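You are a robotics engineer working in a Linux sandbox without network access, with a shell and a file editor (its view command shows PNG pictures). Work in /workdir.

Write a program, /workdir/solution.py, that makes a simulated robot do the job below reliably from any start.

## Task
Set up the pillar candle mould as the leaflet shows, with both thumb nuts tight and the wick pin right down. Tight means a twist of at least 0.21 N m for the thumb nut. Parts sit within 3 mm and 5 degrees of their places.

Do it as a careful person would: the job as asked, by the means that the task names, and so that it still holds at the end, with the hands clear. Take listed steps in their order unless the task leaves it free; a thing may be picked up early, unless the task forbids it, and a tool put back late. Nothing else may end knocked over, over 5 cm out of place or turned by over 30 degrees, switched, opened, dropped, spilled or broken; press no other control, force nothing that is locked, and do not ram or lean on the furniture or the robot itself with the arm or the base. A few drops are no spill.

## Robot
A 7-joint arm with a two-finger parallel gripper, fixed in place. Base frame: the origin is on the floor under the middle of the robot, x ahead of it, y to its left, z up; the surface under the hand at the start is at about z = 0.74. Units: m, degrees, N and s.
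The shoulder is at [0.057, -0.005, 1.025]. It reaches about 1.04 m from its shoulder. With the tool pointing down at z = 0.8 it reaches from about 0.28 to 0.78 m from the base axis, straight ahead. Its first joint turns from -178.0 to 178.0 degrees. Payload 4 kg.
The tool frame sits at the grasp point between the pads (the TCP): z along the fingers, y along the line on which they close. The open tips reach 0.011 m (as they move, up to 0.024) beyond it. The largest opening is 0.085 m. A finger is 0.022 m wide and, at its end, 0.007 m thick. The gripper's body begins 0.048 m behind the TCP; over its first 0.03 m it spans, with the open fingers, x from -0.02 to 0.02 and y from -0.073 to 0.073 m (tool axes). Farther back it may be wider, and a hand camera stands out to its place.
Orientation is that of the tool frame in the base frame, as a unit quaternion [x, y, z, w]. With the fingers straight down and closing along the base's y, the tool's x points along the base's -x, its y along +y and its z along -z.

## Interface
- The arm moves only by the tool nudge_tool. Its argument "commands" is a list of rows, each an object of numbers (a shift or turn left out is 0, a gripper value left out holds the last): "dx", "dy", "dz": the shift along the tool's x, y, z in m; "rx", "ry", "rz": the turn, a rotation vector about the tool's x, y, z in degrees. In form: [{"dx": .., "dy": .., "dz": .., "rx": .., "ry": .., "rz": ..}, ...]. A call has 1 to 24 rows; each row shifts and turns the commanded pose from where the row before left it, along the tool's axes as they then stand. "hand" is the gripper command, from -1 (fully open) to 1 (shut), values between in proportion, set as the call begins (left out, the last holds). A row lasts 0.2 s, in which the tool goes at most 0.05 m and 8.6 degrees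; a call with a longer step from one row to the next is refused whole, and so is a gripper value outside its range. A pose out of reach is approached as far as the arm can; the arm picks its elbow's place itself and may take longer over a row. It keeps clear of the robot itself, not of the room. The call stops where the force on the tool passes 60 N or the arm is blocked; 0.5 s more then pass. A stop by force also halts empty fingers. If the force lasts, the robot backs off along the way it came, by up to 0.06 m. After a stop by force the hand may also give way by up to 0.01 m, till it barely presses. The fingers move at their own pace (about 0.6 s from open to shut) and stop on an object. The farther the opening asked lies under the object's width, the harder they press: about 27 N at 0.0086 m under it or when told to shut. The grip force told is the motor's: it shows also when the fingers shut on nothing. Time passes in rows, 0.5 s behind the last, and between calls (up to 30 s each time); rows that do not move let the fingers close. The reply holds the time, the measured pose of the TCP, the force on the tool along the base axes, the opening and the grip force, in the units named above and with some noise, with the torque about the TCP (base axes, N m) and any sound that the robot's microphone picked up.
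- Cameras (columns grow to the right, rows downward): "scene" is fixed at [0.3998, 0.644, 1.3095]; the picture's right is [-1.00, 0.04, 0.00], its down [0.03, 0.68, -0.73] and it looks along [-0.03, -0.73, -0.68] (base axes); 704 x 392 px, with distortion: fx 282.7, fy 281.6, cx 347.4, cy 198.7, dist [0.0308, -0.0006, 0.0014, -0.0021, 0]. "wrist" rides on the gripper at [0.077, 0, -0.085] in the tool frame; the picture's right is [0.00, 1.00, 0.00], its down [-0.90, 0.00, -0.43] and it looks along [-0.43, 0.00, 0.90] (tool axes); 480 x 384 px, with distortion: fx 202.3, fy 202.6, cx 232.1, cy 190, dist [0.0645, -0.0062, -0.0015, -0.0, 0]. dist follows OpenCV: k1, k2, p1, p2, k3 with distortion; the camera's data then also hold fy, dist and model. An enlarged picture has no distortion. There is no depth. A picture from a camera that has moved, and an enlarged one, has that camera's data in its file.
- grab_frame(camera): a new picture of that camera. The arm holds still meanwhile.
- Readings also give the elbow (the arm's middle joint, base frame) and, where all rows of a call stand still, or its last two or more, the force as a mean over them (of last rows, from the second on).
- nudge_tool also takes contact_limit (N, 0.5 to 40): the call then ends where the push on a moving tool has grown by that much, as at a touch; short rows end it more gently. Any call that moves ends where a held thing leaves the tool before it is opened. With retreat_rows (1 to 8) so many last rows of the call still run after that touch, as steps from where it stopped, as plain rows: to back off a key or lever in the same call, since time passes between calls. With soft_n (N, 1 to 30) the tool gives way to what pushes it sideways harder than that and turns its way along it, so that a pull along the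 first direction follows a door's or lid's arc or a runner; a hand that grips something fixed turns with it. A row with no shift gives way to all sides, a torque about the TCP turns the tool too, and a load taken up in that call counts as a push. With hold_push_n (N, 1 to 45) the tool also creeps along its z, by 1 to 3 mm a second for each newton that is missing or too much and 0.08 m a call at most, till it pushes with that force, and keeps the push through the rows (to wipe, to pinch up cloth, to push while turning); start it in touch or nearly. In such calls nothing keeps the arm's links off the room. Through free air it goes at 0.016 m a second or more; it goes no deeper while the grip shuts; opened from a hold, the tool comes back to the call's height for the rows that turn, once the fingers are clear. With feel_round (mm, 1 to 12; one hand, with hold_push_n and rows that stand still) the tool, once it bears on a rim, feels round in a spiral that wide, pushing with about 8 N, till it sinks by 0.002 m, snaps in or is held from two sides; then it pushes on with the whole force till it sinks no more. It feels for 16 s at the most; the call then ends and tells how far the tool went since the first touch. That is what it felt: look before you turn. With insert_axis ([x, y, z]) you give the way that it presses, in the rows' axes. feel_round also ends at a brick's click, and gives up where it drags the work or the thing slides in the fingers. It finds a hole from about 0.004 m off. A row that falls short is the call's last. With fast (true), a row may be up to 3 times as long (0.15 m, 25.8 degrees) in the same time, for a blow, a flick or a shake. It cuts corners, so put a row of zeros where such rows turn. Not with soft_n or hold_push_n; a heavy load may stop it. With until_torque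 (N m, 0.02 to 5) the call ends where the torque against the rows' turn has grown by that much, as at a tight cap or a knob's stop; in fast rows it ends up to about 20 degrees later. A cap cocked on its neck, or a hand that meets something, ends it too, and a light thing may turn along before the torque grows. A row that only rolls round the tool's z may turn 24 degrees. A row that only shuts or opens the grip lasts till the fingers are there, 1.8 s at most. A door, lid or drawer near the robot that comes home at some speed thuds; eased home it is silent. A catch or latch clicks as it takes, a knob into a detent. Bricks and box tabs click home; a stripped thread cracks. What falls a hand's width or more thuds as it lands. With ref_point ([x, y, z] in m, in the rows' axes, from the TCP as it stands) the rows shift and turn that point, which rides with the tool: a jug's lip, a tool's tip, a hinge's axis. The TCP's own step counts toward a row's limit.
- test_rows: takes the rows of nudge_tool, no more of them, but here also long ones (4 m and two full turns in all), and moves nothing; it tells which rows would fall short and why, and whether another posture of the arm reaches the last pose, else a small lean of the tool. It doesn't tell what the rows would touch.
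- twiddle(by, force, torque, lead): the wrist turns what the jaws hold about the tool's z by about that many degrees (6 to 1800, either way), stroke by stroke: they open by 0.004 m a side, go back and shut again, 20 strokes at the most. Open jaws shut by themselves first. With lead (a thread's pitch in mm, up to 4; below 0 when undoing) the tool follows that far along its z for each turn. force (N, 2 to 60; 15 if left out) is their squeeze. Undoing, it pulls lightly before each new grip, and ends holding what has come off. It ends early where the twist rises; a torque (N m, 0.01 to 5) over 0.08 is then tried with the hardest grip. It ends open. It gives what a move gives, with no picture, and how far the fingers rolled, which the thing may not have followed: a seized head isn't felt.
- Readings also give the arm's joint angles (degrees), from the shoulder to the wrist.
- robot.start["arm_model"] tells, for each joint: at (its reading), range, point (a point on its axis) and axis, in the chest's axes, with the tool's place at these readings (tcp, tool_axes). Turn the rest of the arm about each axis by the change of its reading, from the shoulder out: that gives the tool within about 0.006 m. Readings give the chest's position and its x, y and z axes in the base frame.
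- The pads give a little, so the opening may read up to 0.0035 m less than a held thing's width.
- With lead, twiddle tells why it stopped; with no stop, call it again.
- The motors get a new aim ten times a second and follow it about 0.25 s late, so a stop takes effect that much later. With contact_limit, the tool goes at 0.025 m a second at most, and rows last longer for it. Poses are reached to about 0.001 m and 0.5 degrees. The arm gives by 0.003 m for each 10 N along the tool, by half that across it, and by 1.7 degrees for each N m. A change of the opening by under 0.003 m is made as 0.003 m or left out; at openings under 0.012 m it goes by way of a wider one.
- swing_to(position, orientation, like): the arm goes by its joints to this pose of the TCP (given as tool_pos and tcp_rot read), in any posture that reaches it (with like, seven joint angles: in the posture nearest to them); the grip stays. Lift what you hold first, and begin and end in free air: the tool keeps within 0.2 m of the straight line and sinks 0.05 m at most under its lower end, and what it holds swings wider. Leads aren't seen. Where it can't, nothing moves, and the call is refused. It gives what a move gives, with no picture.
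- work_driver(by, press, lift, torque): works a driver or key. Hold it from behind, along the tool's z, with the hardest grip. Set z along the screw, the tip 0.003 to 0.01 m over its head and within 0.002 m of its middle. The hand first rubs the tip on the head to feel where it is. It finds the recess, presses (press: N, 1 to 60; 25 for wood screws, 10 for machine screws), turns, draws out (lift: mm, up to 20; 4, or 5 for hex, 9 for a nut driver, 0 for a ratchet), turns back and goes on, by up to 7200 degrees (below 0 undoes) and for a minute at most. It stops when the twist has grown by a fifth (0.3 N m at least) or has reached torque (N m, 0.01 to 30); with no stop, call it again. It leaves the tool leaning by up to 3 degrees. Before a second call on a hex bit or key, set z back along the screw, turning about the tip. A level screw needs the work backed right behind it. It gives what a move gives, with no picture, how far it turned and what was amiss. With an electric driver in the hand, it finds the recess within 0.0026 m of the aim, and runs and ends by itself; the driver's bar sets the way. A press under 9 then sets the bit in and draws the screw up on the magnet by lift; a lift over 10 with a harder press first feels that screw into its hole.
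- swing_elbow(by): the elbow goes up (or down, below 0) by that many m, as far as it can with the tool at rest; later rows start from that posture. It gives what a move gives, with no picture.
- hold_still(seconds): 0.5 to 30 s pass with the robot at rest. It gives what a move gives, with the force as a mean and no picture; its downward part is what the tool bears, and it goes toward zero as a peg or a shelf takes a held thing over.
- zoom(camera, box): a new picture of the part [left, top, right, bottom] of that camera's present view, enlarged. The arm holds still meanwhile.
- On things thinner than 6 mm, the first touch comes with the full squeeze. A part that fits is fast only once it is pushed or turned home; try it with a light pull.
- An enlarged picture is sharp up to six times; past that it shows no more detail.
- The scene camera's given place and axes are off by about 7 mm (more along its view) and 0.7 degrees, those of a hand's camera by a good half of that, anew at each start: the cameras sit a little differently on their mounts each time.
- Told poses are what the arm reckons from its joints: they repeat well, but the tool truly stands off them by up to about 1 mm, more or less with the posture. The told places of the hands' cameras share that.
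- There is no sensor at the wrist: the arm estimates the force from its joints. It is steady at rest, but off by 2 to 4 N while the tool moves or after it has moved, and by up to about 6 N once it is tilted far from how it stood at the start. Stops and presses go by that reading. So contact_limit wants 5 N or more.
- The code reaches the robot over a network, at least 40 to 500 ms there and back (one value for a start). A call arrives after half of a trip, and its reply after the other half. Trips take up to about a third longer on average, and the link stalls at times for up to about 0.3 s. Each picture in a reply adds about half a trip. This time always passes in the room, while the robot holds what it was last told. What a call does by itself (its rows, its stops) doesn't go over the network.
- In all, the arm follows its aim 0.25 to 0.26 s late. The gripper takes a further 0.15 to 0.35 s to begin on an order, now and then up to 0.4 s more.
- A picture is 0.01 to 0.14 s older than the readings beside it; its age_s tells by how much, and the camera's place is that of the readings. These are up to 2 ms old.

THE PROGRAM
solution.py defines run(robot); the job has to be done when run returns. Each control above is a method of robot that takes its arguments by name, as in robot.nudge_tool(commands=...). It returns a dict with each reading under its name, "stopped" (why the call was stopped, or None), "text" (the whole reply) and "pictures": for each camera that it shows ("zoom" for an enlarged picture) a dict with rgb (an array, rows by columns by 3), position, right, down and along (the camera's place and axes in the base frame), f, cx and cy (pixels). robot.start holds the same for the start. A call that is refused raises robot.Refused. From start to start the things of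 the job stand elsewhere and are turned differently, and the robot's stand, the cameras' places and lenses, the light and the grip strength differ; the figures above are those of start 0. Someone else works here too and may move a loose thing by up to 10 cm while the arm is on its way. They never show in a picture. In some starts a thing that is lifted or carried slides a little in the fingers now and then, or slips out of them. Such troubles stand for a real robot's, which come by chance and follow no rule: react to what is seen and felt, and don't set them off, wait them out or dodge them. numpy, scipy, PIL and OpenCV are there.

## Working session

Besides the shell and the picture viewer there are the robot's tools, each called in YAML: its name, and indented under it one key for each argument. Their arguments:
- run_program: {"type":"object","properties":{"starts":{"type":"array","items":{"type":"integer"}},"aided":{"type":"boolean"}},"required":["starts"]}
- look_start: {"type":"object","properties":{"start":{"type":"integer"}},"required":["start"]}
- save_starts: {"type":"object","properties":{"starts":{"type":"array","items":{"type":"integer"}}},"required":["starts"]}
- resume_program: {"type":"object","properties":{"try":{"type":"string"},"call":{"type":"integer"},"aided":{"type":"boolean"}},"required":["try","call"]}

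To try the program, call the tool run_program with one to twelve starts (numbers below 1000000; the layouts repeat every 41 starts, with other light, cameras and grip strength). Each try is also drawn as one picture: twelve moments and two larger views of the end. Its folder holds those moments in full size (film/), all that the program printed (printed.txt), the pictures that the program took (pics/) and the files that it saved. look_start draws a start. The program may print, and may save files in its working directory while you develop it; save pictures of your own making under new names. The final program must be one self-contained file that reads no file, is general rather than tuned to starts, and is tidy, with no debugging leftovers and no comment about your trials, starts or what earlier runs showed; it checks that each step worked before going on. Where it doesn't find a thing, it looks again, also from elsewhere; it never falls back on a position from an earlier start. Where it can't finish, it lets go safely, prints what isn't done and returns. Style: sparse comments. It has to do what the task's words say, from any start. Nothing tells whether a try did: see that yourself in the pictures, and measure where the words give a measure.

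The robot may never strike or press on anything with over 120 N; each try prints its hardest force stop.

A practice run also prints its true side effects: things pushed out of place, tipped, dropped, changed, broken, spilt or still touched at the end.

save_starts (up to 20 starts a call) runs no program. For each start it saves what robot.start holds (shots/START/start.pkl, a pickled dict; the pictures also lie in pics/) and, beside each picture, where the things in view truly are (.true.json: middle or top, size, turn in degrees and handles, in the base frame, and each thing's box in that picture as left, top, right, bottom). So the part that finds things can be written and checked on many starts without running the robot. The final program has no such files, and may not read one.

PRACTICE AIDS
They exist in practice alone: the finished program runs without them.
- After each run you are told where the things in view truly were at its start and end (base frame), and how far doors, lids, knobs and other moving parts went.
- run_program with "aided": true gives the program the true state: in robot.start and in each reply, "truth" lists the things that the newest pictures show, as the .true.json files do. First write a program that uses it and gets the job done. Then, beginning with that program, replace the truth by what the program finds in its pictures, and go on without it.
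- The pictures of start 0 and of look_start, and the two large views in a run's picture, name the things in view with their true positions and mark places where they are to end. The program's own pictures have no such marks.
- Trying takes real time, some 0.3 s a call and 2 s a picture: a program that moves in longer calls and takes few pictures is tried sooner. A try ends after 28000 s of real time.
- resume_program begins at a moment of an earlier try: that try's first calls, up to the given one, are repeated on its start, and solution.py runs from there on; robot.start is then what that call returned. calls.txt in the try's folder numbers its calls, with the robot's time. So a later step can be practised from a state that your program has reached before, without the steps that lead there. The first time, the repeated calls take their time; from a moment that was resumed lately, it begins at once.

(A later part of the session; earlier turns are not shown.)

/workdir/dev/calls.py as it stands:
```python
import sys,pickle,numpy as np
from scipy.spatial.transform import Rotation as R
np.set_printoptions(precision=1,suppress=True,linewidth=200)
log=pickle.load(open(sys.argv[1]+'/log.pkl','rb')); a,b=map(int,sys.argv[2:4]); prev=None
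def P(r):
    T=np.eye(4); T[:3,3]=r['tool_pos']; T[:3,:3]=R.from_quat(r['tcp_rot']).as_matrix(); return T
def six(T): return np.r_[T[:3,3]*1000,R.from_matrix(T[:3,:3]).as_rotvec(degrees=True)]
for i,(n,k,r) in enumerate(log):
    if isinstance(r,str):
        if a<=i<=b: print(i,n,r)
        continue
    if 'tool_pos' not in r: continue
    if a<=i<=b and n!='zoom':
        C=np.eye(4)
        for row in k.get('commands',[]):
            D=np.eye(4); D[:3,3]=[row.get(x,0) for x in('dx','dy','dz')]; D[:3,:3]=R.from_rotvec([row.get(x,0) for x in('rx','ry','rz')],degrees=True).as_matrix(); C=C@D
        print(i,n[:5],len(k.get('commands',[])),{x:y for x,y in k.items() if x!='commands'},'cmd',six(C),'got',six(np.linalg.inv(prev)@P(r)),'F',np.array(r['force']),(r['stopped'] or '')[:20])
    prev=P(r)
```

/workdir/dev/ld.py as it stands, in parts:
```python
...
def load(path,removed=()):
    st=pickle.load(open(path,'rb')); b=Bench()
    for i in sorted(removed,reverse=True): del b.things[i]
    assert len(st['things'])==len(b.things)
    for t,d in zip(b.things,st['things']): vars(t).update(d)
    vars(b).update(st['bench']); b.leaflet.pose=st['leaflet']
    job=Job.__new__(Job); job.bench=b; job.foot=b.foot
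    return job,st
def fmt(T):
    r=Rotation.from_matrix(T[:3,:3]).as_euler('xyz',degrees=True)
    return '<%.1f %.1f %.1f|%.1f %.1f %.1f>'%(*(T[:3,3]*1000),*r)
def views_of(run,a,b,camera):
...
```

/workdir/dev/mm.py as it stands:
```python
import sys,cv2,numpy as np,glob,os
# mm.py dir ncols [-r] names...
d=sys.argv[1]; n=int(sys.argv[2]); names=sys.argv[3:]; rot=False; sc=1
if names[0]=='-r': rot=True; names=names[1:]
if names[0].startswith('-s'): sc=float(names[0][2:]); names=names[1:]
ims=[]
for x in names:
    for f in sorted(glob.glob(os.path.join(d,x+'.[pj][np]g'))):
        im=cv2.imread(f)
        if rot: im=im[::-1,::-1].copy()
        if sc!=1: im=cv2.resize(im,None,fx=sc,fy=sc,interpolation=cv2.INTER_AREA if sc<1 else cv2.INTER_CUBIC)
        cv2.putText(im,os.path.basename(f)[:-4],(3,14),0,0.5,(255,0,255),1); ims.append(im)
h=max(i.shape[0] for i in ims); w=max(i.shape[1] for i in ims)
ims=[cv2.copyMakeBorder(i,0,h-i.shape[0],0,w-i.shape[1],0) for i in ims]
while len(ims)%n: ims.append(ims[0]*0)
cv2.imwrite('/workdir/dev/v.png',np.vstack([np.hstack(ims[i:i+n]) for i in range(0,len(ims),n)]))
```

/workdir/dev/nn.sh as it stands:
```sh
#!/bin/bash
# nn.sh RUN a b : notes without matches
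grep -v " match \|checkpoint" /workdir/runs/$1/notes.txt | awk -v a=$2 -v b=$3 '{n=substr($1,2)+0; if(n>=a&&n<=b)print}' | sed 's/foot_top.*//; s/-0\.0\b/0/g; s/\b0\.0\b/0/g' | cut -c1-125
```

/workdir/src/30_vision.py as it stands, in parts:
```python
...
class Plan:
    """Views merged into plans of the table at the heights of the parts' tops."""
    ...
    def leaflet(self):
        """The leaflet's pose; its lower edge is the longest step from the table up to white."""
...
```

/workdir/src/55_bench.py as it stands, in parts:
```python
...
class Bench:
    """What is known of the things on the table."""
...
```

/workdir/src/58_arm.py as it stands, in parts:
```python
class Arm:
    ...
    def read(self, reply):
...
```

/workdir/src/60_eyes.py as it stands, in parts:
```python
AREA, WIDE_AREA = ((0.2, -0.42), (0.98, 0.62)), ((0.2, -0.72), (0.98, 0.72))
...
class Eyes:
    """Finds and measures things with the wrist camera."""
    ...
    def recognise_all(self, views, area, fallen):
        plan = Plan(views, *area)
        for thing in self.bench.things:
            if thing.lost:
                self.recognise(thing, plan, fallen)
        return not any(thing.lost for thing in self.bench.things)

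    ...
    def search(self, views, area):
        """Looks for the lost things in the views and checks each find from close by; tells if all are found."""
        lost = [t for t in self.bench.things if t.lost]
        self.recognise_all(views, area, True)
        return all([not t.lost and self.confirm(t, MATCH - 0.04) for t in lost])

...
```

run_program:
  starts: [49,53,55,56,57,59,60,54]

```text
start 49: the program ran to its end; ended at 1194 s after 435 calls; force stops 0; side effects: none; picture: runs/029_start49/film.png
truly, at the start (base frame, m): mould foot middle [0.731, 0.217, 0.81], turned -91.0 degrees; mould plug middle [0.542, -0.1, 0.751], turned -19.0 degrees; mould half middle [0.611, 0.276, 0.78], turned -105.0 degrees; mould clip middle [0.597, 0.027, 0.77], turned -121.0 degrees; mould half middle [0.711, 0.37, 0.78], turned -47.0 degrees; mould clip middle [0.574, -0.012, 0.77], turned -101.0 degrees; pouring collar middle [0.486, 0.304, 0.75], turned -143.0 degrees; mould bridge middle [0.557, 0.152, 0.751], turned -65.0 degrees; wick pin middle [0.68, -0.152, 0.81], turned -57.0 degrees; thumb nut middle [0.535, 0.035, 0.748], turned 53.0 degrees; thumb nut middle [0.739, 0.027, 0.748], turned -118.0 degrees
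truly, at the end (base frame, m): mould foot middle [0.696, 0.207, 0.81], turned -97.0 degrees; mould plug middle [0.697, 0.208, 0.767], turned -53.0 degrees; mould half middle [0.698, 0.221, 0.8], turned 84.0 degrees; mould clip middle [0.657, 0.212, 0.786], turned 83.0 degrees; mould half middle [0.695, 0.194, 0.8], turned -96.0 degrees; mould clip middle [0.736, 0.203, 0.786], turned -96.0 degrees; pouring collar middle [0.697, 0.208, 0.843], turned -104.0 degrees; mould bridge middle [0.696, 0.208, 0.865], turned 83.0 degrees; wick pin middle [0.696, 0.208, 0.831], turned -66.0 degrees; thumb nut middle [0.703, 0.267, 0.874], turned 5.0 degrees; thumb nut middle [0.689, 0.148, 0.875], turned 22.0 degrees; leaflet middle [0.936, 0.088, 0.873], turned -96.0 degrees; pin block middle [0.681, -0.153, 0.76], turned -57.0 degrees
Trying again: the nut slipped out of the fingers.
Trying again: the nut slipped out of the fingers.
The mould is set up.

start 53: the program ran to its end; ended at 922 s after 354 calls; force stops 0; side effects: none; picture: runs/029_start53/film.png
truly, at the start (base frame, m): mould foot middle [0.598, 0.196, 0.81], turned -101.0 degrees; mould plug middle [0.459, -0.019, 0.751], turned 155.0 degrees; mould half middle [0.449, 0.353, 0.78], turned 122.0 degrees; mould clip middle [0.65, 0.029, 0.77], turned -66.0 degrees; mould half middle [0.595, 0.363, 0.78], turned -46.0 degrees; mould clip middle [0.692, 0.071, 0.77], turned -89.0 degrees; pouring collar middle [0.723, 0.16, 0.75], turned -120.0 degrees; mould bridge middle [0.495, 0.173, 0.751], turned -86.0 degrees; wick pin middle [0.73, -0.018, 0.81], turned -116.0 degrees; thumb nut middle [0.549, 0.053, 0.748], turned -107.0 degrees; thumb nut middle [0.584, -0.087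, 0.748], turned -18.0 degrees; pin block middle [0.73, -0.019, 0.76], turned -116.0 degrees
truly, at the end (base frame, m): mould foot middle [0.598, 0.196, 0.81], turned -101.0 degrees; mould plug middle [0.599, 0.196, 0.767], turned 98.0 degrees; mould half middle [0.601, 0.21, 0.8], turned 79.0 degrees; mould clip middle [0.559, 0.204, 0.786], turned 78.0 degrees; mould half middle [0.595, 0.182, 0.8], turned -101.0 degrees; mould clip middle [0.637, 0.188, 0.786], turned -101.0 degrees; pouring collar middle [0.598, 0.196, 0.843], turned -162.0 degrees; mould bridge middle [0.598, 0.196, 0.865], turned -101.0 degrees; wick pin middle [0.598, 0.196, 0.831], turned 108.0 degrees; thumb nut middle [0.609, 0.255, 0.874], turned -84.0 degrees; thumb nut middle [0.587, 0.137, 0.874], turned 81.0 degrees; leaflet middle [0.935, 0.129, 0.873], turned -77.0 degrees
Trying again: the bridge slipped out of the fingers.
Trying again: the nut slipped out of the fingers.
The mould is set up.

start 55: the program ran to its end; ended at 826 s after 334 calls; force stops 0; side effects: none; picture: runs/029_start55/film.png
truly, at the start (base frame, m): mould foot middle [0.47, 0.188, 0.81], turned -88.0 degrees; mould plug middle [0.347, 0.328, 0.751], turned 0.0 degrees; mould half middle [0.613, 0.096, 0.78], turned 18.0 degrees; mould clip middle [0.546, 0.009, 0.77], turned -100.0 degrees; mould half middle [0.618, 0.201, 0.78], turned -117.0 degrees; mould clip middle [0.486, 0.016, 0.77], turned -69.0 degrees; pouring collar middle [0.53, 0.343, 0.75], turned 86.0 degrees; mould bridge middle [0.374, 0.148, 0.751], turned -95.0 degrees; wick pin middle [0.5, -0.11, 0.81], turned -122.0 degrees; thumb nut middle [0.314, 0.137, 0.748], turned -39.0 degrees; thumb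 nut middle [0.439, 0.047, 0.748], turned 63.0 degrees; pin block middle [0.5, -0.112, 0.76], turned -122.0 degrees; leaflet middle [0.803, 0.091, 0.873], turned -97.0 degrees
truly, at the end (base frame, m): mould foot middle [0.47, 0.188, 0.81], turned -88.0 degrees; mould plug middle [0.47, 0.188, 0.767], turned -56.0 degrees; mould half middle [0.47, 0.174, 0.8], turned -88.0 degrees; mould clip middle [0.509, 0.188, 0.786], turned -89.0 degrees; mould half middle [0.469, 0.202, 0.8], turned 91.0 degrees; mould clip middle [0.43, 0.186, 0.786], turned 92.0 degrees; pouring collar middle [0.47, 0.189, 0.843], turned 120.0 degrees; mould bridge middle [0.47, 0.187, 0.865], turned -88.0 degrees; wick pin middle [0.47, 0.188, 0.831], turned -58.0 degrees; thumb nut middle [0.468, 0.248, 0.874], turned -30.0 degrees; thumb nut middle [0.472, 0.128, 0.874], turned 161.0 degrees; leaflet middle [0.803, 0.091, 0.873], turned -97.0 degrees; pin block middle [0.5, -0.112, 0.76], turned -122.0 degrees
The mould is set up.

start 56: the program ran to its end; ended at 862 s after 290 calls; force stops 0; side effects: none; picture: runs/029_start56/film.png
truly, at the start (base frame, m): mould foot middle [0.462, 0.135, 0.81], turned -95.0 degrees; mould plug middle [0.488, 0.355, 0.751], turned -99.0 degrees; mould half middle [0.616, 0.303, 0.78], turned -72.0 degrees; mould clip middle [0.553, 0.117, 0.77], turned -105.0 degrees; mould half middle [0.631, 0.13, 0.78], turned 169.0 degrees; mould clip middle [0.577, 0.063, 0.77], turned -65.0 degrees; pouring collar middle [0.293, 0.173, 0.75], turned 68.0 degrees; mould bridge middle [0.37, 0.15, 0.751], turned -90.0 degrees; wick pin middle [0.577, -0.14, 0.81], turned -57.0 degrees; thumb nut middle [0.396, -0.031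, 0.748], turned 164.0 degrees; thumb nut middle [0.483, -0.043, 0.748], turned -152.0 degrees
truly, at the end (base frame, m): mould foot middle [0.462, 0.134, 0.81], turned -96.0 degrees; mould plug middle [0.462, 0.135, 0.767], turned -151.0 degrees; mould half middle [0.461, 0.121, 0.8], turned -96.0 degrees; mould clip middle [0.422, 0.139, 0.786], turned 84.0 degrees; mould half middle [0.463, 0.149, 0.8], turned 85.0 degrees; mould clip middle [0.501, 0.131, 0.786], turned -96.0 degrees; pouring collar middle [0.462, 0.135, 0.843], turned 77.0 degrees; mould bridge middle [0.461, 0.135, 0.865], turned 84.0 degrees; wick pin middle [0.462, 0.134, 0.831], turned 9.0 degrees; thumb nut middle [0.468, 0.194, 0.874], turned -44.0 degrees; thumb nut middle [0.456, 0.075, 0.874], turned -45.0 degrees; pin block middle [0.578, -0.14, 0.76], turned -57.0 degrees; leaflet middle [0.83, 0.092, 0.873], turned -89.0 degrees
The mould is set up.

start 57: the program ran to its end; ended at 845 s after 325 calls; force stops 0; side effects: none; picture: runs/029_start57/film.png
truly, at the start (base frame, m): mould foot middle [0.593, 0.121, 0.81], turned -13.0 degrees; mould plug middle [0.401, 0.05, 0.751], turned 65.0 degrees; mould half middle [0.72, -0.037, 0.78], turned 10.0 degrees; mould clip middle [0.62, -0.046, 0.77], turned -92.0 degrees; mould half middle [0.728, 0.238, 0.78], turned -164.0 degrees; mould clip middle [0.666, -0.013, 0.77], turned -107.0 degrees; pouring collar middle [0.59, 0.247, 0.75], turned -7.0 degrees; mould bridge middle [0.467, 0.092, 0.751], turned -96.0 degrees; wick pin middle [0.58, -0.165, 0.81], turned -115.0 degrees; thumb nut middle [0.411, -0.057, 0.748], turned 129.0 degrees; thumb nut middle [0.577, -0.011, 0.748], turned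 27.0 degrees; pin block middle [0.58, -0.167, 0.76], turned -115.0 degrees
truly, at the end (base frame, m): mould foot middle [0.593, 0.121, 0.81], turned -13.0 degrees; mould plug middle [0.593, 0.121, 0.767], turned 20.0 degrees; mould half middle [0.606, 0.117, 0.8], turned -13.0 degrees; mould clip middle [0.584, 0.081, 0.786], turned 167.0 degrees; mould half middle [0.579, 0.124, 0.8], turned 167.0 degrees; mould clip middle [0.602, 0.16, 0.786], turned -14.0 degrees; pouring collar middle [0.592, 0.121, 0.843], turned 10.0 degrees; mould bridge middle [0.592, 0.12, 0.865], turned 167.0 degrees; wick pin middle [0.593, 0.12, 0.831], turned -163.0 degrees; thumb nut middle [0.534, 0.134, 0.874], turned -22.0 degrees; thumb nut middle [0.651, 0.107, 0.875], turned -16.0 degrees; leaflet middle [0.902, 0.09, 0.873], turned -96.0 degrees; pin block middle [0.58, -0.167, 0.76], turned -115.0 degrees
Trying again: the bridge is not where it was.
The mould is set up.

start 59: the program ran to its end; ended at 839 s after 323 calls; force stops 0; side effects: none; picture: runs/029_start59/film.png
truly, at the start (base frame, m): mould foot middle [0.607, 0.153, 0.81], turned 92.0 degrees; mould plug middle [0.716, 0.061, 0.751], turned 52.0 degrees; mould half middle [0.683, 0.339, 0.78], turned -150.0 degrees; mould clip middle [0.59, 0.028, 0.77], turned -89.0 degrees; mould half middle [0.55, 0.317, 0.78], turned 24.0 degrees; mould clip middle [0.641, -0.057, 0.77], turned -93.0 degrees; pouring collar middle [0.406, 0.18, 0.75], turned 132.0 degrees; mould bridge middle [0.49, 0.207, 0.751], turned -91.0 degrees; wick pin middle [0.736, -0.081, 0.81], turned -59.0 degrees; thumb nut middle [0.414, -0.092, 0.748], turned 93.0 degrees; thumb nut middle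 [0.622, -0.108, 0.748], turned 149.0 degrees
truly, at the end (base frame, m): mould foot middle [0.607, 0.153, 0.81], turned 92.0 degrees; mould plug middle [0.607, 0.153, 0.767], turned 23.0 degrees; mould half middle [0.607, 0.168, 0.8], turned 91.0 degrees; mould clip middle [0.568, 0.153, 0.786], turned 93.0 degrees; mould half middle [0.608, 0.139, 0.8], turned -89.0 degrees; mould clip middle [0.647, 0.155, 0.786], turned -89.0 degrees; pouring collar middle [0.607, 0.154, 0.844], turned 102.0 degrees; mould bridge middle [0.606, 0.153, 0.865], turned -88.0 degrees; wick pin middle [0.607, 0.153, 0.831], turned 2.0 degrees; thumb nut middle [0.604, 0.213, 0.874], turned 86.0 degrees; thumb nut middle [0.609, 0.093, 0.875], turned -35.0 degrees; leaflet middle [0.92, 0.104, 0.873], turned -82.0 degrees; pin block middle [0.737, -0.081, 0.76], turned -59.0 degrees
The mould is set up.

start 60: the program ran to its end; ended at 1129 s after 402 calls; force stops 0; side effects: none; picture: runs/029_start60/film.png
truly, at the start (base frame, m): mould foot middle [0.636, 0.066, 0.81], turned 172.0 degrees; mould plug middle [0.48, 0.19, 0.751], turned -173.0 degrees; mould half middle [0.363, 0.215, 0.78], turned 23.0 degrees; mould clip middle [0.576, -0.027, 0.77], turned -59.0 degrees; mould half middle [0.549, 0.24, 0.78], turned 0.0 degrees; mould clip middle [0.625, -0.035, 0.77], turned -99.0 degrees; pouring collar middle [0.393, 0.326, 0.75], turned 9.0 degrees; mould bridge middle [0.432, 0.003, 0.751], turned -110.0 degrees; wick pin middle [0.682, -0.053, 0.81], turned -81.0 degrees; thumb nut middle [0.475, 0.127, 0.748], turned -78.0 degrees; thumb nut middle [0.509, -0.095, 0.748], turned 148.0 degrees
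truly, at the end (base frame, m): mould foot middle [0.636, 0.066, 0.81], turned 172.0 degrees; mould plug middle [0.637, 0.066, 0.767], turned 149.0 degrees; mould half middle [0.623, 0.068, 0.8], turned 172.0 degrees; mould clip middle [0.63, 0.026, 0.786], turned 172.0 degrees; mould half middle [0.651, 0.064, 0.8], turned -8.0 degrees; pouring collar middle [0.637, 0.066, 0.843], turned -58.0 degrees; mould bridge middle [0.636, 0.066, 0.865], turned 172.0 degrees; wick pin middle [0.636, 0.066, 0.831], turned -173.0 degrees; thumb nut middle [0.577, 0.074, 0.874], turned -159.0 degrees; thumb nut middle [0.696, 0.057, 0.875], turned 94.0 degrees; pin block middle [0.683, -0.054, 0.76], turned -81.0 degrees; leaflet middle [0.863, 0.132, 0.873], turned -86.0 degrees
Trying again: the collar is not where it was.
Trying again: the nut slipped out of the fingers.
Trying again: the nut slipped out of the fingers.
Trying again: the nut is not where it was.
Trying again: the nut is not where it was.
The mould is set up.

start 54: the program ran to its end; ended at 797 s after 300 calls; force stops 0; side effects: none; picture: runs/029_start54/film.png
truly, at the start (base frame, m): mould foot middle [0.669, 0.151, 0.81], turned 3.0 degrees; mould plug middle [0.533, 0.349, 0.751], turned -150.0 degrees; mould half middle [0.407, 0.139, 0.78], turned -141.0 degrees; mould clip middle [0.525, 0.034, 0.77], turned -122.0 degrees; mould half middle [0.618, 0.319, 0.78], turned 1.0 degrees; mould clip middle [0.756, 0.063, 0.77], turned -104.0 degrees; pouring collar middle [0.426, 0.285, 0.75], turned 169.0 degrees; mould bridge middle [0.507, 0.158, 0.751], turned -61.0 degrees; wick pin middle [0.531, -0.164, 0.81], turned -115.0 degrees; thumb nut middle [0.431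, 0.033, 0.748], turned -62.0 degrees; thumb nut middle [0.577, 0.003, 0.748], turned 62.0 degrees
truly, at the end (base frame, m): mould foot middle [0.669, 0.151, 0.81], turned 3.0 degrees; mould plug middle [0.669, 0.151, 0.767], turned 155.0 degrees; mould half middle [0.655, 0.15, 0.8], turned -177.0 degrees; mould clip middle [0.672, 0.111, 0.786], turned -177.0 degrees; mould half middle [0.683, 0.152, 0.8], turned 3.0 degrees; mould clip middle [0.667, 0.191, 0.786], turned 2.0 degrees; pouring collar middle [0.67, 0.152, 0.843], turned -128.0 degrees; mould bridge middle [0.669, 0.151, 0.865], turned -177.0 degrees; wick pin middle [0.669, 0.15, 0.831], turned -177.0 degrees; thumb nut middle [0.729, 0.154, 0.874], turned 143.0 degrees; thumb nut middle [0.609, 0.148, 0.875], turned 120.0 degrees; leaflet middle [0.922, 0.176, 0.873], turned -95.0 degrees; pin block middle [0.531, -0.165, 0.76], turned -115.0 degrees
The mould is set up.
```

```bash
cd /workdir; for s in 49 53 60; do echo == $s; dev/nn.sh 029_start$s 26 900 | grep -B6 "SETBACK" | grep -v " own \| rival \|freer" | cut -c1-110; done
```

```text
== 49
#276 o117 see nut q0.70 n169 d <0.3 0 0|0 0 0> 
#278 down [0.5 -0.3 1.0]mm [0 -1.0 1.1]
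#279 grip 0.03 [0.2 -0.9 1.3]
#280 o120 held nut q0.81 n158 d <0.3 0.3 0|0 0 0> 
#283 SETBACK the nut slipped out of the fingers
--
#296 plan nut 5.63
#299 o125 see nut q0.79 n236 d <0.7 0.5 0|0 0 0> 
#301 o126 see nut q0.82 n227 d <0.2 -0.8 0|0 0 0> 
#303 down [-0.1 0.2 0.8]mm [0.5 -0.6 2.0]
#304 grip 0.0289 [0.5 -0.4 2.1]
#305 o127 held nut q0.84 n202 d <0.5 0 0|0 0 0> 
#308 SETBACK the nut slipped out of the fingers
== 53
#192 plan bridge 4
#196 o90 see bridge q0.77 n409 d <0.6 0.6 0|0 0 0.2> 
#198 o91 see bridge q0.75 n297 d <-0.4 -0.2 0|0 0 0.1> 
#200 down [-0.1 -0.2 0.8]mm [-0.6 -1.7 0.1]
#201 grip 0.0148 [-0.3 -1.6 0]
#202 o92 held bridge q0.56 n233 d <0.4 -0.1 0|0 0 5.8> 
#205 SETBACK the bridge slipped out of the fingers
--
#243 o107 see nut q0.66 n177 d <0.8 -0.1 0|0 0 0> 
#245 down [0.4 0 1.2]mm [0.1 0.4 1.7]
#246 grip 0.03 [-0.1 0.5 1.7]
#247 o110 held nut q0.84 n153 d <-0.2 0 0|0 0 -1.4> 
#250 SETBACK the nut slipped out of the fingers
== 60
#182 plan collar 3.63
#185 o76 see collar q0.98 n330 d <-1.3 0.9 0|0 0 0> 
#187 o77 see collar q0.03 n328 d <-1.1 -1.0 0|0 0 0> 
#187 SETBACK the collar is not where it was
--
#271 o119 see nut q0.72 n176 d <0.5 0.4 0|0 0 0> 
#273 down [-0.1 0 0.7]mm [-0.3 0.2 0.5]
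#274 grip 0.0293 [-0.3 0.3 0.6]
#275 o122 held nut q0.93 n134 d <-0.1 -0.1 0|0 0 1.1> 
#278 SETBACK the nut slipped out of the fingers
--
#294 o127 see nut q0.88 n172 d <-1.0 -0.1 0|0 0 0> 
#296 o128 see nut q0.73 n176 d <1.1 -0.2 0|0 0 0> 
#298 down [-0.2 0.3 0.8]mm [-0.2 0.1 1.5]
#299 grip 0.0288 [0.1 0.3 1.5]
#300 o130 held nut q0.92 n136 d <0.4 -0.3 0|0 0 0> 
#303 SETBACK the nut slipped out of the fingers
--
#316 plan nut 0
#319 o137 see nut q0.50 n165 d <1.9 0.3 0|0 0 -1.0> 
#319 SETBACK the nut is not where it was
--
#321 plan nut 0
#324 o145 see nut q0.45 n163 d <0.9 -1.1 0|0 0 -0.2> 
#324 SETBACK the nut is not where it was
```

```bash
cd /workdir; python3 - <<'E'
import pickle,glob,re,numpy as np,collections
# slip statistics per part and run
tot=collections.Counter(); sl=collections.Counter()
for d in sorted(glob.glob('runs/0[12]*')):
    try: L=open(d+'/notes.txt').read().split('\n')
    except: continue
    if int(d[5:8])<17 or int(d[5:8]) in (23,24,26,27,28): continue
    seq=[];last=None
    for l in L:
        m=re.search(r' grip (\S+)',l)
        if m: last=['?',m[1],'']; seq.append(last)
        m=re.search(r'held (\w+)',l)
        if m and last and last[0]=='?': last[0]=m[1]
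        if 'slipped out' in l and last: last[2]='!'
        if 'INJECTED' in l and last: last[2]='i'
    for n,o,s in seq:
        if s!='i': tot[n]+=1; sl[n]+=s=='!'
    if any(s=='!' for _,_,s in seq): print(d[5:],' '.join(n[:2]+s for n,o,s in seq))
print({k:(sl[k],tot[k]) for k in tot})
E
for a in "49 280 284" "49 305 309" "53 247 251" "60 275 279" "60 300 304" "53 202 206"; do set -- $a; python3 dev/calls.py runs/029_start$1 $(($2+1)) $(($3-1)) | cut -c1-150; done
```

```text
017_start3 pl ha ha cl cl co! co br nu nu pi
017_start5 pl ha ha cl cl co br nu! nu nu pi
019_start13 pl ha ha! ha ha cl cl ? ? co br! br nu nu pi
020_start12 pl ha! ha ha cli cl cl cl cl co br nui nui nu nu nu! nu nu!
020_start15 pl hai ha ha ha ha cli cl cl cl! cl cl cl co br! br nui nu nui nu pii pi
022_start16 pl ha ha cli cl cl cli cl cl co bri br nui nu! nu
025_start12 pl hai ha! ha ha! ha! ha ha ha ha cl cl coi co co co br nu
029_start49 ha ? ? pl ha ha cl cl co br nu nu! nu! nu nu nu pi
029_start53 pl ha ha cl cl ? co br! br nu! nu nu pi
029_start60 pl ha ha cl cl ? ? co br nu nu! nu! nu pi
{'plug': (0, 42), 'half': (5, 102), 'clip': (1, 310), 'collar': (1, 38), 'bridge': (3, 33), 'nut': (9, 69), 'pin': (0, 26), '?': (0, 43)}
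281 nudge 2 {} cmd [ 1.7  0.  -9.8  0.   0.   0. ] got [ 0.8  0.4 -9.4 -0.  -0.   0. ] F [-0.7 -1.8 -0.2] 
282 nudge 16 {} cmd [ 191.1 -232.9 -117.2   -1.1   -0.1    6.4] got [  19.9   -1.4 -110.9   -0.     0.2    0.1] F [0.5 1.3 0.2] stopped in row 7: th
283 hold_ 0 {'seconds': 0.6} cmd [0. 0. 0. 0. 0. 0.] got [ 0.1 -0.1  0.1  0.  -0.2 -0.1] F [ 1.3  0.2 -0.5] 
306 nudge 2 {} cmd [ 7.1  0.  -7.1  0.   0.   0. ] got [ 7.1 -0.3 -6.8  0.1 -0.  -0.1] F [ 1.5 -0.4  0.3] 
307 nudge 8 {} cmd [ 104.6    0.  -104.6    0.     0.     0. ] got [ 68.2   0.4 -68.7   0.1  -0.    0. ] F [ 0.7 -0.5  0.3] stopped in row 6: th
308 hold_ 0 {'seconds': 0.6} cmd [0. 0. 0. 0. 0. 0.] got [-0.1 -0.   0.2  0.   0.  -0.1] F [ 0.1 -0.7  0.1] 
248 nudge 2 {} cmd [  0.   0. -10.   0.   0.   0.] got [ -0.    0.1 -10.3  -0.1  -0.    0.1] F [-0.3 -0.1  1.2] 
249 nudge 19 {} cmd [   1.9 -223.9 -148.2    0.     0.   -78.6] got [ 0.7 -0.3 -4.7  0.1  0.1 -0.1] F [-0.3  0.2  1.3] stopped in row 1: th
250 hold_ 0 {'seconds': 0.6} cmd [0. 0. 0. 0. 0. 0.] got [-0.1 -0.   0.3  0.  -0.1  0. ] F [-0.3  0.2  1.1] 
276 nudge 2 {} cmd [  0.   0. -10.   0.   0.   0.] got [ 0.4 -0.1 -9.7  0.  -0.   0. ] F [-0.5 -0.5 -2. ] 
277 nudge 19 {} cmd [ 100.9   53.5 -147.9    0.1    0.3   82.2] got [ -0.2  -0.2 -55.3   0.1  -0.    0. ] F [ 0.3 -0.2 -0.2] stopped in row 4: th
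278 hold_ 0 {'seconds': 0.6} cmd [0. 0. 0. 0. 0. 0.] got [ 0.1 -0.  -0.2 -0.1 -0.1  0. ] F [ 0.5 -0.1 -0.2] 
301 nudge 2 {} cmd [  0.   0. -10.   0.   0.   0.] got [-0.3 -0.1 -9.5 -0.1 -0.   0. ] F [-0.8  0.8 -1.9] 
302 nudge 20 {} cmd [ 102.7   51.7 -148.4    0.    -0.2   83.2] got [  42.4   21.9 -148.3    0.3   -0.1   34.6] F [-0.5 -0.1  0. ] stopped in row 14: 
303 hold_ 0 {'seconds': 0.6} cmd [0. 0. 0. 0. 0. 0.] got [ 0.1  0.  -0.  -0.   0.   0. ] F [-0.6 -0.6 -0.4] 
203 nudge 2 {} cmd [  0.   0. -10.   0.   0.   0.] got [  0.4   0.3 -11.2  -0.   -0.2   0.2] F [ 0.  -0.7  0.1] 
204 nudge 11 {} cmd [  63.5   83.4 -147.1    0.     0.     9.2] got [ 0.1 -0.  -3.7 -0.   0.  -0.2] F [ 0.1 -1.8  0.3] stopped in row 1: th
205 hold_ 0 {'seconds': 0.6} cmd [0. 0. 0. 0. 0. 0.] got [-0.1 -0.2  0.4 -0.   0.   0. ] F [ 0.1 -1.6  0.3] 
```

```bash
cd /workdir; python3 - <<'E'
import glob,re,collections
for d in sorted(glob.glob('runs/0[12]*')):
    try: L=open(d+'/notes.txt').read().split('\n')
    except: continue
    if int(d[5:8])<17 or int(d[5:8]) in (23,24,26,27,28): continue
    seq=[];last=None
    for l in L:
        m=re.search(r'#(\d+) grip (\S+)',l)
        if m: last=dict(n='?',c=int(m[1]),fits=collections.defaultdict(list),s=''); seq.append(last)
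        m=re.search(r'#(\d+) o\d+ held (\w+) q(\S+) n\d+ d <(\S+) (\S+) (\S+)\|(\S+) (\S+) (\S+)>',l)
        if m and last:
            last['n']=m[2]; last['fits'][int(m[1])].append([float(x) for x in m.groups()[2:]])
        if 'slipped out' in l and last: last['s']='!'
        if 'INJECTED' in l and last: last['s']='i'
    out=[]
    for p in seq:
        if p['n']=='?': continue
        t=p['n'][:2]+p['s']
        for c,f in p['fits'].items():
            if c>p['c']+1:
                b=max(f,key=lambda x:x[0]-0.1*(x is not f[0]))
                if abs(b[3])>2.5 or abs(b[1])>2.5 or abs(b[5])>4: t+='(%.0f,%.0f,%.0f°)'%(b[1],b[3],b[5])
                break
        out.append(t)
    print(d[5:],' '.join(out))
E
```

```text
017_start17 pl(-3,3,-0°) ha ha cl cl co br nu nu pi
017_start2 pl ha ha cl cl co br nu nu pi
017_start3 pl ha ha cl cl co! co br nu nu pi
017_start4 pl ha ha cl cl co br nu nu pi
017_start5 pl ha ha cl cl co br nu! nu nu pi
017_start7 pl ha ha cl cl co br nu nu pi
017_start8 pl ha ha cl cl co br
017_start9 pl ha ha cl cl co br nu nu pi
018_start2 cl cl ha ha pi nu pl pl pl
018_start9 cl ha ha(-5,-1,2°) pi nu co pl
019_start1 pl ha ha cl cl co br nu nu pi
019_start10 pl ha ha cl cl co br nu nu pi
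019_start11 pl ha ha cl cl co br nu nu pi
019_start13 pl ha ha! ha(3,-0,0°) ha cl cl co br! br nu nu pi
019_start6 pl ha ha cl(-1,4,1°) cl cl co br nu nu pi
019_start8 pl ha ha cl cl cl cl cl cl cl cl cl cl cl cl cl cl cl cl cl cl cl cl cl cl cl cl cl cl cl cl cl cl cl cl cl cl cl cl cl cl cl cl cl cl cl cl cl cl cl cl cl cl cl cl cl cl cl cl cl cl cl cl cl cl cl cl cl cl cl cl cl cl cl cl cl cl cl cl cl cl cl cl cl cl cl cl cl cl cl cl cl cl cl cl cl cl cl cl cl cl cl cl cl cl cl cl cl cl cl
020_start12 pl ha! ha ha cli cl(-2,2,-4°) cl(0,4,-2°) cl cl co br nui nui nu nu nu! nu nu!
020_start14 pl hai ha ha ha cli cl cl cl co br nui
020_start15 pl hai ha ha ha ha cli cl cl cl! cl(-3,3,2°) cl cl co br! br nui nu nui nu pii pi
020_start8 ha pli pl ha ha cli cl cl cl cl cl cl cl cl cl cl cl cl cl cl cl cl cl cl cl cl cl cl cl cl cl cl cl cl cl cl cl cl cl cl cl cl cl cl cl cl cl cl cl cl cl cl cl cl cl cl cl cl cl cl cl cl cl cl cl cl cl cl cl cl cl cl cl cl cl cl cl cl cl cl cl cl cl cl cl cl cl cl cl cl cl cl cl cl cl cl cl cl cl cl cl cl cl cl
021_start16 pl ha ha cli cl cli cl cl cl co bri
021_start18 pl ha ha cli cl cl cl cli cl cl(-1,-1,14°) cl co bri
021_start19 pl ha ha cl cl cl cl cl cl cl
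021_start8 ha pl ha ha cli cl cl cli cl cl cl(-7,-8,-29°)
022_start16 pl ha ha cli cl cl cli cl cl co bri br nui nu! nu
022_start18 pl ha ha cli cl cli cl cl cl co bri br nui nu nui
022_start19 pl ha ha cli cl(-0,6,-0°)
022_start8 ha pl ha ha cli cl cl cli cl cl cl cl co bri br nui nu nu nui nu nu pii pi
025_start12 pl hai ha! ha ha! ha! ha ha ha ha cl cl coi co co co br nu
025_start14 pl hai ha ha(3,-0,-0°) ha ha cl cl coi co br nu nu pii pi
025_start19 pl hai ha ha ha ha cl cl coi co(-6,2,0°) co co br nu nu pii pi
025_start7 pl hai ha ha ha ha cl cl coi
029_start49 ha pl ha ha cl cl co br nu nu! nu! nu nu nu pi
029_start53 pl ha ha(-0,3,0°) cl cl co br! br nu! nu nu pi
029_start54 pl ha ha cl cl co br nu nu pi
029_start55 pl ha ha cl cl co br nu nu pi
029_start56 pl ha ha cl cl co br nu nu pi
029_start57 pl ha ha cl(-1,4,1°) cl co br(0,3,-0°) nu nu pi
029_start59 pl ha ha cl cl cl co br nu nu pi
029_start60 pl ha ha cl cl co br nu nu! nu! nu pi
```

```bash
cd /workdir; dev/nn.sh 029_start60 303 345 | cut -c1-110; python3 dev/mm.py runs/029_start60 4 -s0.7 o137 o140 o145 o148
```

```text
#303 SETBACK the nut slipped out of the fingers
#305 o131 see nut q0.05 n155 d <-5.0 -6.2 0|0 0 0> 
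#305 o132 freer nut q0.06 n155 d <-6.3 -6.6 0.1|0 0 0> 
#314 o133 found nut q0.89 n642 d <0.3 0 0.1|-0.8 -2.3 -3.2> 
#316 o134 see nut q0.47 n172 d <-1.4 0.4 0|0 0 0.8> 
#316 o135 freer nut q0.46 n172 d <-1.2 0.1 -0.7|0 0 1.0> 
#316 o136 freer nut q0.77 n157 d <1.2 -1.5 -3.3|-6.9 -13.9 5.7> 
#316 plan nut 0
#319 o137 see nut q0.50 n165 d <1.9 0.3 0|0 0 -1.0> 
#319 o138 freer nut q0.52 n165 d <0.3 0 -1.3|0 0 -0.2> 
#319 o139 freer nut q0.57 n158 d <-1.1 0.2 -2.3|2.1 6.3 1.3> 
#319 o140 own nut q0.51 n165 d <1.7 0.3 -0.2|0 0 -0.2> 
#319 o141 rival nut q0.30 n239 d <0.5 0.5 0|0 0 0.8> 
#319 SETBACK the nut is not where it was
#321 o142 see nut q0.45 n171 d <0.5 0.1 0|0 0 -0.4> 
#321 o143 freer nut q0.45 n171 d <0.5 0.1 -0.2|0 0 -0.3> 
#321 o144 freer nut q0.77 n157 d <0.4 2.9 -2.4|15.7 -1.4 -2.2> 
#321 plan nut 0
#324 o145 see nut q0.45 n163 d <0.9 -1.1 0|0 0 -0.2> 
#324 o146 freer nut q0.47 n163 d <0.6 -1.1 -1.0|0 0 0.1> 
#324 o147 freer nut q0.54 n158 d <-1.0 -0.8 -1.1|2.7 9.6 1.0> 
#324 o148 own nut q0.45 n163 d <0.9 -1.2 -0.3|0 0 0.9> 
#324 o149 rival nut q0.25 n239 d <0.1 -1.2 0.1|0 0 0> 
#324 SETBACK the nut is not where it was
#326 o150 see nut q0.69 n165 d <0.2 0 0|0 0 -0.4> 
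#326 o151 freer nut q0.69 n165 d <0.2 0 -0.3|0 0 -0.5> 
#326 plan nut 1.25
#329 o152 see nut q0.38 n176 d <-0.3 0.5 0|0 0 0.1> 
#329 o153 freer nut q0.37 n176 d <-0.5 0.6 -0.2|0 0 -0.1> 
#329 o154 freer nut q0.86 n172 d <-1.5 2.3 -1.7|13.7 5.0 0.6> 
#331 o155 see nut q0.71 n171 d <1.4 0.2 0|0 0 0> 
#331 o156 freer nut q0.87 n171 d <0.8 0.1 -0.7|0 0 0> 
#333 down [-0.5 -0.2 0.8]mm [0.7 -0.2 0.2]
#334 grip 0.0293 [0.9 0 0.4]
#335 o157 held nut q0.90 n128 d <0.9 0.4 0|0 0 -2.1> 
#338 o158 held nut q0.82 n128 d <0 0 0|0 0.4 0> 
#338 o159 held nut q0.95 n129 d <-0.8 0 0.7|0.1 -0.1 0> 
#339 o160 see foot q0.67 n267 d <0.2 -2.3 0|0 0 0.1> 
#341 o161 held nut q0.94 n129 d <0 0 0|0 0 0> 
#341 o162 held nut q0.94 n129 d <0 0 0|0 0 0> 
#343 in 0 0 7 [0.6 0.1 -0.2]mm [0.9 -2.2 3.7]
```

View /workdir/dev/v.png

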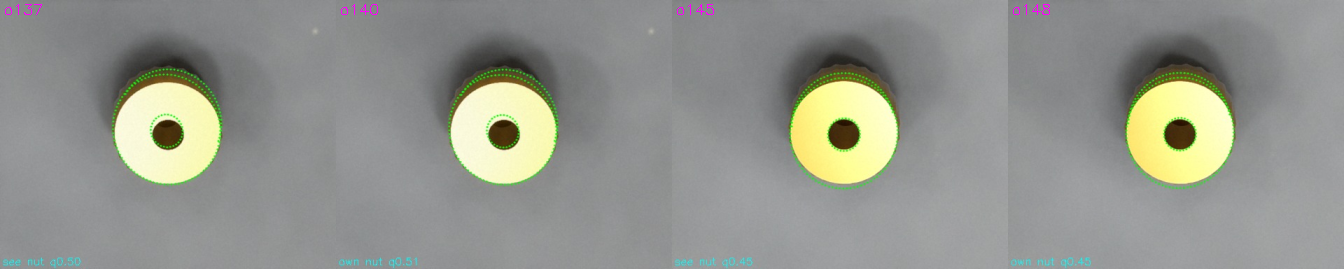

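run_program:
  starts: [41,42,43,44,45,46,47,48,50,51,52,58]

```text
start 41: the simulator could not run this start; take another

start 42: the simulator could not run this start; take another

start 43: the simulator could not run this start; take another

start 44: the program ran to its end; ended at 953 s after 333 calls; force stops 0; side effects: none; picture: runs/030_start44/film.png
truly, at the start (base frame, m): mould foot middle [0.508, 0.269, 0.81], turned -88.0 degrees; mould plug middle [0.637, 0.364, 0.751], turned 158.0 degrees; mould half middle [0.653, 0.101, 0.78], turned -75.0 degrees; mould clip middle [0.694, 0.237, 0.77], turned -66.0 degrees; mould half middle [0.342, 0.326, 0.78], turned 84.0 degrees; mould clip middle [0.563, 0.094, 0.77], turned -113.0 degrees; pouring collar middle [0.493, 0.432, 0.75], turned 26.0 degrees; mould bridge middle [0.42, 0.25, 0.751], turned -90.0 degrees; wick pin middle [0.524, 0.006, 0.81], turned -92.0 degrees; thumb nut middle [0.389, 0.108, 0.748], turned 34.0 degrees; thumb nut middle [0.446, 0.051, 0.748], turned 30.0 degrees; pin block middle [0.525, 0.004, 0.76], turned -92.0 degrees
truly, at the end (base frame, m): mould foot middle [0.508, 0.269, 0.81], turned -88.0 degrees; mould plug middle [0.509, 0.269, 0.767], turned -78.0 degrees; mould half middle [0.509, 0.255, 0.8], turned -88.0 degrees; mould clip middle [0.548, 0.271, 0.786], turned -88.0 degrees; mould half middle [0.508, 0.283, 0.8], turned 92.0 degrees; mould clip middle [0.468, 0.268, 0.786], turned 92.0 degrees; pouring collar middle [0.508, 0.269, 0.843], turned -2.0 degrees; mould bridge middle [0.508, 0.269, 0.865], turned -87.0 degrees; wick pin middle [0.509, 0.27, 0.831], turned 152.0 degrees; thumb nut middle [0.506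, 0.329, 0.874], turned 56.0 degrees; thumb nut middle [0.511, 0.209, 0.875], turned 172.0 degrees; pin block middle [0.524, 0.005, 0.76], turned -92.0 degrees; leaflet middle [0.886, 0.229, 0.873], turned -99.0 degrees
Trying again: the collar is not where it was.
The mould is set up.

start 45: the simulator could not run this start; take another

start 46: the simulator could not run this start; take another

start 47: the program ran to its end; ended at 931 s after 359 calls; force stops 0; side effects: none; picture: runs/030_start47/film.png
truly, at the start (base frame, m): mould foot middle [0.579, 0.325, 0.81], turned 121.0 degrees; mould plug middle [0.466, 0.137, 0.751], turned -30.0 degrees; mould half middle [0.323, 0.419, 0.78], turned 30.0 degrees; mould clip middle [0.641, 0.179, 0.77], turned -105.0 degrees; mould half middle [0.557, 0.482, 0.78], turned -37.0 degrees; mould clip middle [0.602, 0.12, 0.77], turned -86.0 degrees; pouring collar middle [0.428, 0.398, 0.75], turned 173.0 degrees; mould bridge middle [0.357, 0.278, 0.751], turned -81.0 degrees; wick pin middle [0.534, -0.004, 0.81], turned -112.0 degrees; thumb nut middle [0.372, 0.079, 0.748], turned 29.0 degrees; thumb nut middle [0.44, 0.058, 0.748], turned 40.0 degrees; pin block middle [0.534, -0.005, 0.76], turned -112.0 degrees
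truly, at the end (base frame, m): mould foot middle [0.579, 0.325, 0.81], turned 121.0 degrees; mould plug middle [0.579, 0.324, 0.767], turned -29.0 degrees; mould half middle [0.571, 0.336, 0.8], turned 122.0 degrees; mould clip middle [0.613, 0.345, 0.786], turned -58.0 degrees; mould half middle [0.586, 0.312, 0.8], turned -58.0 degrees; mould clip middle [0.545, 0.303, 0.786], turned 121.0 degrees; pouring collar middle [0.578, 0.324, 0.843], turned -123.0 degrees; mould bridge middle [0.579, 0.325, 0.865], turned -58.0 degrees; wick pin middle [0.58, 0.325, 0.831], turned -149.0 degrees; thumb nut middle [0.548, 0.376, 0.874], turned 154.0 degrees; thumb nut middle [0.61, 0.274, 0.875], turned -153.0 degrees; leaflet middle [0.835, 0.235, 0.873], turned -98.0 degrees; pin block middle [0.534, -0.005, 0.76], turned -112.0 degrees
Trying again: the nut slipped out of the fingers.
The mould is set up.

start 48: the simulator could not run this start; take another

start 50: the program ran to its end; ended at 803 s after 291 calls; force stops 0; side effects: none; picture: runs/030_start50/film.png
truly, at the start (base frame, m): mould foot middle [0.538, 0.218, 0.81], turned -99.0 degrees; mould plug middle [0.504, 0.049, 0.751], turned -97.0 degrees; mould half middle [0.638, 0.053, 0.78], turned -10.0 degrees; mould clip middle [0.638, 0.186, 0.77], turned -106.0 degrees; mould half middle [0.486, 0.402, 0.78], turned -25.0 degrees; mould clip middle [0.494, -0.037, 0.77], turned -102.0 degrees; pouring collar middle [0.697, 0.273, 0.75], turned 121.0 degrees; mould bridge middle [0.395, 0.182, 0.751], turned -65.0 degrees; wick pin middle [0.563, -0.112, 0.81], turned -117.0 degrees; thumb nut middle [0.372, 0.057, 0.748], turned 74.0 degrees; thumb nut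 middle [0.436, 0.019, 0.748], turned -151.0 degrees
truly, at the end (base frame, m): mould foot middle [0.538, 0.218, 0.81], turned -99.0 degrees; mould plug middle [0.539, 0.219, 0.767], turned -63.0 degrees; mould half middle [0.541, 0.232, 0.8], turned 81.0 degrees; mould clip middle [0.578, 0.212, 0.786], turned -100.0 degrees; mould half middle [0.536, 0.205, 0.8], turned -99.0 degrees; mould clip middle [0.499, 0.225, 0.786], turned 81.0 degrees; pouring collar middle [0.538, 0.218, 0.843], turned 157.0 degrees; mould bridge middle [0.538, 0.219, 0.865], turned -99.0 degrees; wick pin middle [0.538, 0.219, 0.831], turned 110.0 degrees; thumb nut middle [0.548, 0.278, 0.874], turned -176.0 degrees; thumb nut middle [0.529, 0.159, 0.874], turned -54.0 degrees; leaflet middle [0.871, 0.147, 0.873], turned -85.0 degrees; pin block middle [0.564, -0.114, 0.76], turned -117.0 degrees
The mould is set up.

start 51: the simulator could not run this start; take another

start 52: the simulator could not run this start; take another

start 58: the simulator could not run this start; take another
```

```bash
cd /workdir; df -h . /tmp | cat; du -sh runs; free -g; nproc; ls runs | grep 030; ls runs/030_start41 2>/dev/null | head; ps aux --sort=-%cpu | head -5 | cut -c1-150
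```

```text
Filesystem      Size  Used Avail Use% Mounted on
/dev/vda        252G  4.4G   77G   6% /
/dev/vda        252G  4.4G   77G   6% /
3.0G	runs
               total        used        free      shared  buff/cache   available
Mem:               3           0           3           0           0           3
Swap:              0           0           0
2
030_start41
030_start42
030_start43
030_start44
030_start45
030_start46
030_start47
030_start48
030_start50
030_start51
030_start52
030_start58
notes.txt
o001.jpg
o002.jpg
o003.jpg
o004.jpg
o005.jpg
o006.jpg
o007.jpg
o008.jpg
o009.jpg
USER       PID %CPU %MEM    VSZ   RSS TTY      STAT START   TIME COMMAND
root         1  0.3  0.3  66592 14160 ?        S<Ll Dec29   2:42 /process_api --firecracker-init --addr 0.0.0.0:2024 --max-ws-buffer-size 32768 --bloc
root        51  0.0  0.0      0     0 ?        S    Dec29   0:32 [kswapd0]
root      2157  0.0  0.0      0     0 ?        I    02:31   0:00 [kworker/0:0-mm_percpu_wq]
```

```bash
cd /workdir; for s in 41 42 43 45 46 48 51 52 58; do echo "$s: $(ls runs/030_start$s | wc -l) files; $(ls runs/030_start$s | grep -v 'jpg\|pkl' | tr '\n' ' '); last: $(tail -1 runs/030_start$s/notes.txt | cut -c1-80); $(stat -c %y runs/030_start$s/notes.txt | cut -c12-19)"; done; stat -c '%n %y' runs/030_start{44,47,50}/notes.txt | cut -c1-55; dmesg 2>/dev/null | grep -i "oom\|killed" | tail -5
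```

```text
41: 14 files; notes.txt pics printed.txt solution.py ; last: #25 o9 found clip q0.85 n281 d <0.2 0.1 0.0|0.0 0.0 5.0> ; 02:02:15
42: 13 files; notes.txt pics printed.txt solution.py ; last: #25 o8 found clip q0.84 n378 d <-1.2 -1.9 0.0|0.0 0.0 -4.0> ; 02:02:14
43: 10 files; notes.txt pics printed.txt solution.py ; last: #25 o5 found nut q0.81 n632 d <0.2 0.2 0.0|0.0 0.0 0.0> ; 02:10:49
45: 12 files; notes.txt pics printed.txt solution.py ; last: #25 o7 found pin q0.86 n144 d <0.0 0.0 0.0|-0.7 1.3 -0.0> ; 02:10:48
46: 10 files; notes.txt pics printed.txt solution.py ; last: #25 o5 found nut q0.83 n539 d <-0.2 0.3 0.0|0.0 0.0 0.0> ; 02:10:57
48: 10 files; notes.txt pics printed.txt solution.py ; last: #25 o5 found nut q0.75 n564 d <-0.4 -1.0 0.0|0.0 0.0 0.0> ; 02:10:58
51: 14 files; notes.txt pics printed.txt solution.py ; last: #25 o9 found clip q0.78 n226 d <-1.7 0.9 0.0|0.0 0.0 -5.8> ; 02:02:12
52: 14 files; notes.txt pics printed.txt solution.py ; last: #25 o9 found clip q0.79 n367 d <-1.7 -1.0 0.0|0.0 0.0 2.1> ; 02:02:15
58: 10 files; notes.txt pics printed.txt solution.py ; last: #25 o5 found nut q0.73 n485 d <0.6 -0.7 0.0|0.0 0.0 0.0> ; 02:10:55
runs/030_start44/notes.txt 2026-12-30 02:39:11.14339614
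runs/030_start47/notes.txt 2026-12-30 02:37:26.33849839
runs/030_start50/notes.txt 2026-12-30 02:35:52.43428117
```

```bash
cd /workdir; cat dev/rp.py | head -30; cat > dev/t_mem.py <<'E'
from ld import *
import resource
def mem(): return resource.getrusage(resource.RUSAGE_SELF).ru_maxrss/1024
run=sys.argv[1]
print('base',mem())
st=pickle.load(open(run+'/state025.pkl','rb'))
views=views_of(run,5,25,st['camera']); print(len(views),'views',views[0].image.shape,mem())
b=Bench(); e=Eyes.__new__(Eyes); e.bench=b
t=time.process_time(); print(e.recognise_all(views,AREA,False),mem(),time.process_time()-t)
print([fmt(t.pose) for t in b.things[:3]])
t=time.process_time(); print(fmt(Plan(views,*AREA).leaflet()),mem(),time.process_time()-t)
for i in (3,10):
    b.things[i].lost=True; t=time.process_time(); e.recognise_all(views,WIDE_AREA,True); print('wide',b.things[i].lost,mem(),time.process_time()-t)
E
cd dev; python3 t_mem.py /workdir/runs/030_start44
```

```text
import pickle,cv2,json,glob,numpy as np,sys,os
def loadlog(d):
    log=pickle.load(open(d+'/log.pkl','rb'))
    files=sorted((f for f in glob.glob(d+'/pics/*.png') if int(os.path.basename(f).split('_')[0])>0),key=lambda f:int(os.path.basename(f).split('_')[0]))
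    k=0
    for i,(name,kw,rep) in enumerate(log):
        if isinstance(rep,str): continue
        for c,p in rep['pictures'].items():
            if i==0: p['file']=f'{d}/pics/000_{c}.png'
            elif k<len(files): p['file']=files[k]; k+=1
    return log
def rgb(p):
    p=dict(p); p['rgb']=cv2.imread(p['file'])[:,:,::-1].copy(); return p
def pics(log): return [rgb(p) for n,k,r in log[1:] if not isinstance(r,str) for p in r['pictures'].values()]
def truth(s):
    t={}
    for c in('scene','wrist'):
        for th in json.load(open(f'/workdir/shots/{s%41}/pics/000_{c}.true.json'))['things']: t[(th['name'],tuple(th['centre']))]=th
    return list(t.values())
base 86.73046875
14 views (384, 480, 3) 119.2578125
True 494.7578125 37.130680659
['<508.1 268.4 740.0|0.0 0.0 92.0>', '<636.6 363.4 740.0|0.0 0.0 0.0>', '<493.1 431.4 740.0|0.0 0.0 0.0>']
<793.8 246.2 740.0|0.0 30.0 -10.0> 494.7578125 1.3138719799999947
wide False 578.04296875 20.688798724999998
wide False 588.69140625 87.292508255
```

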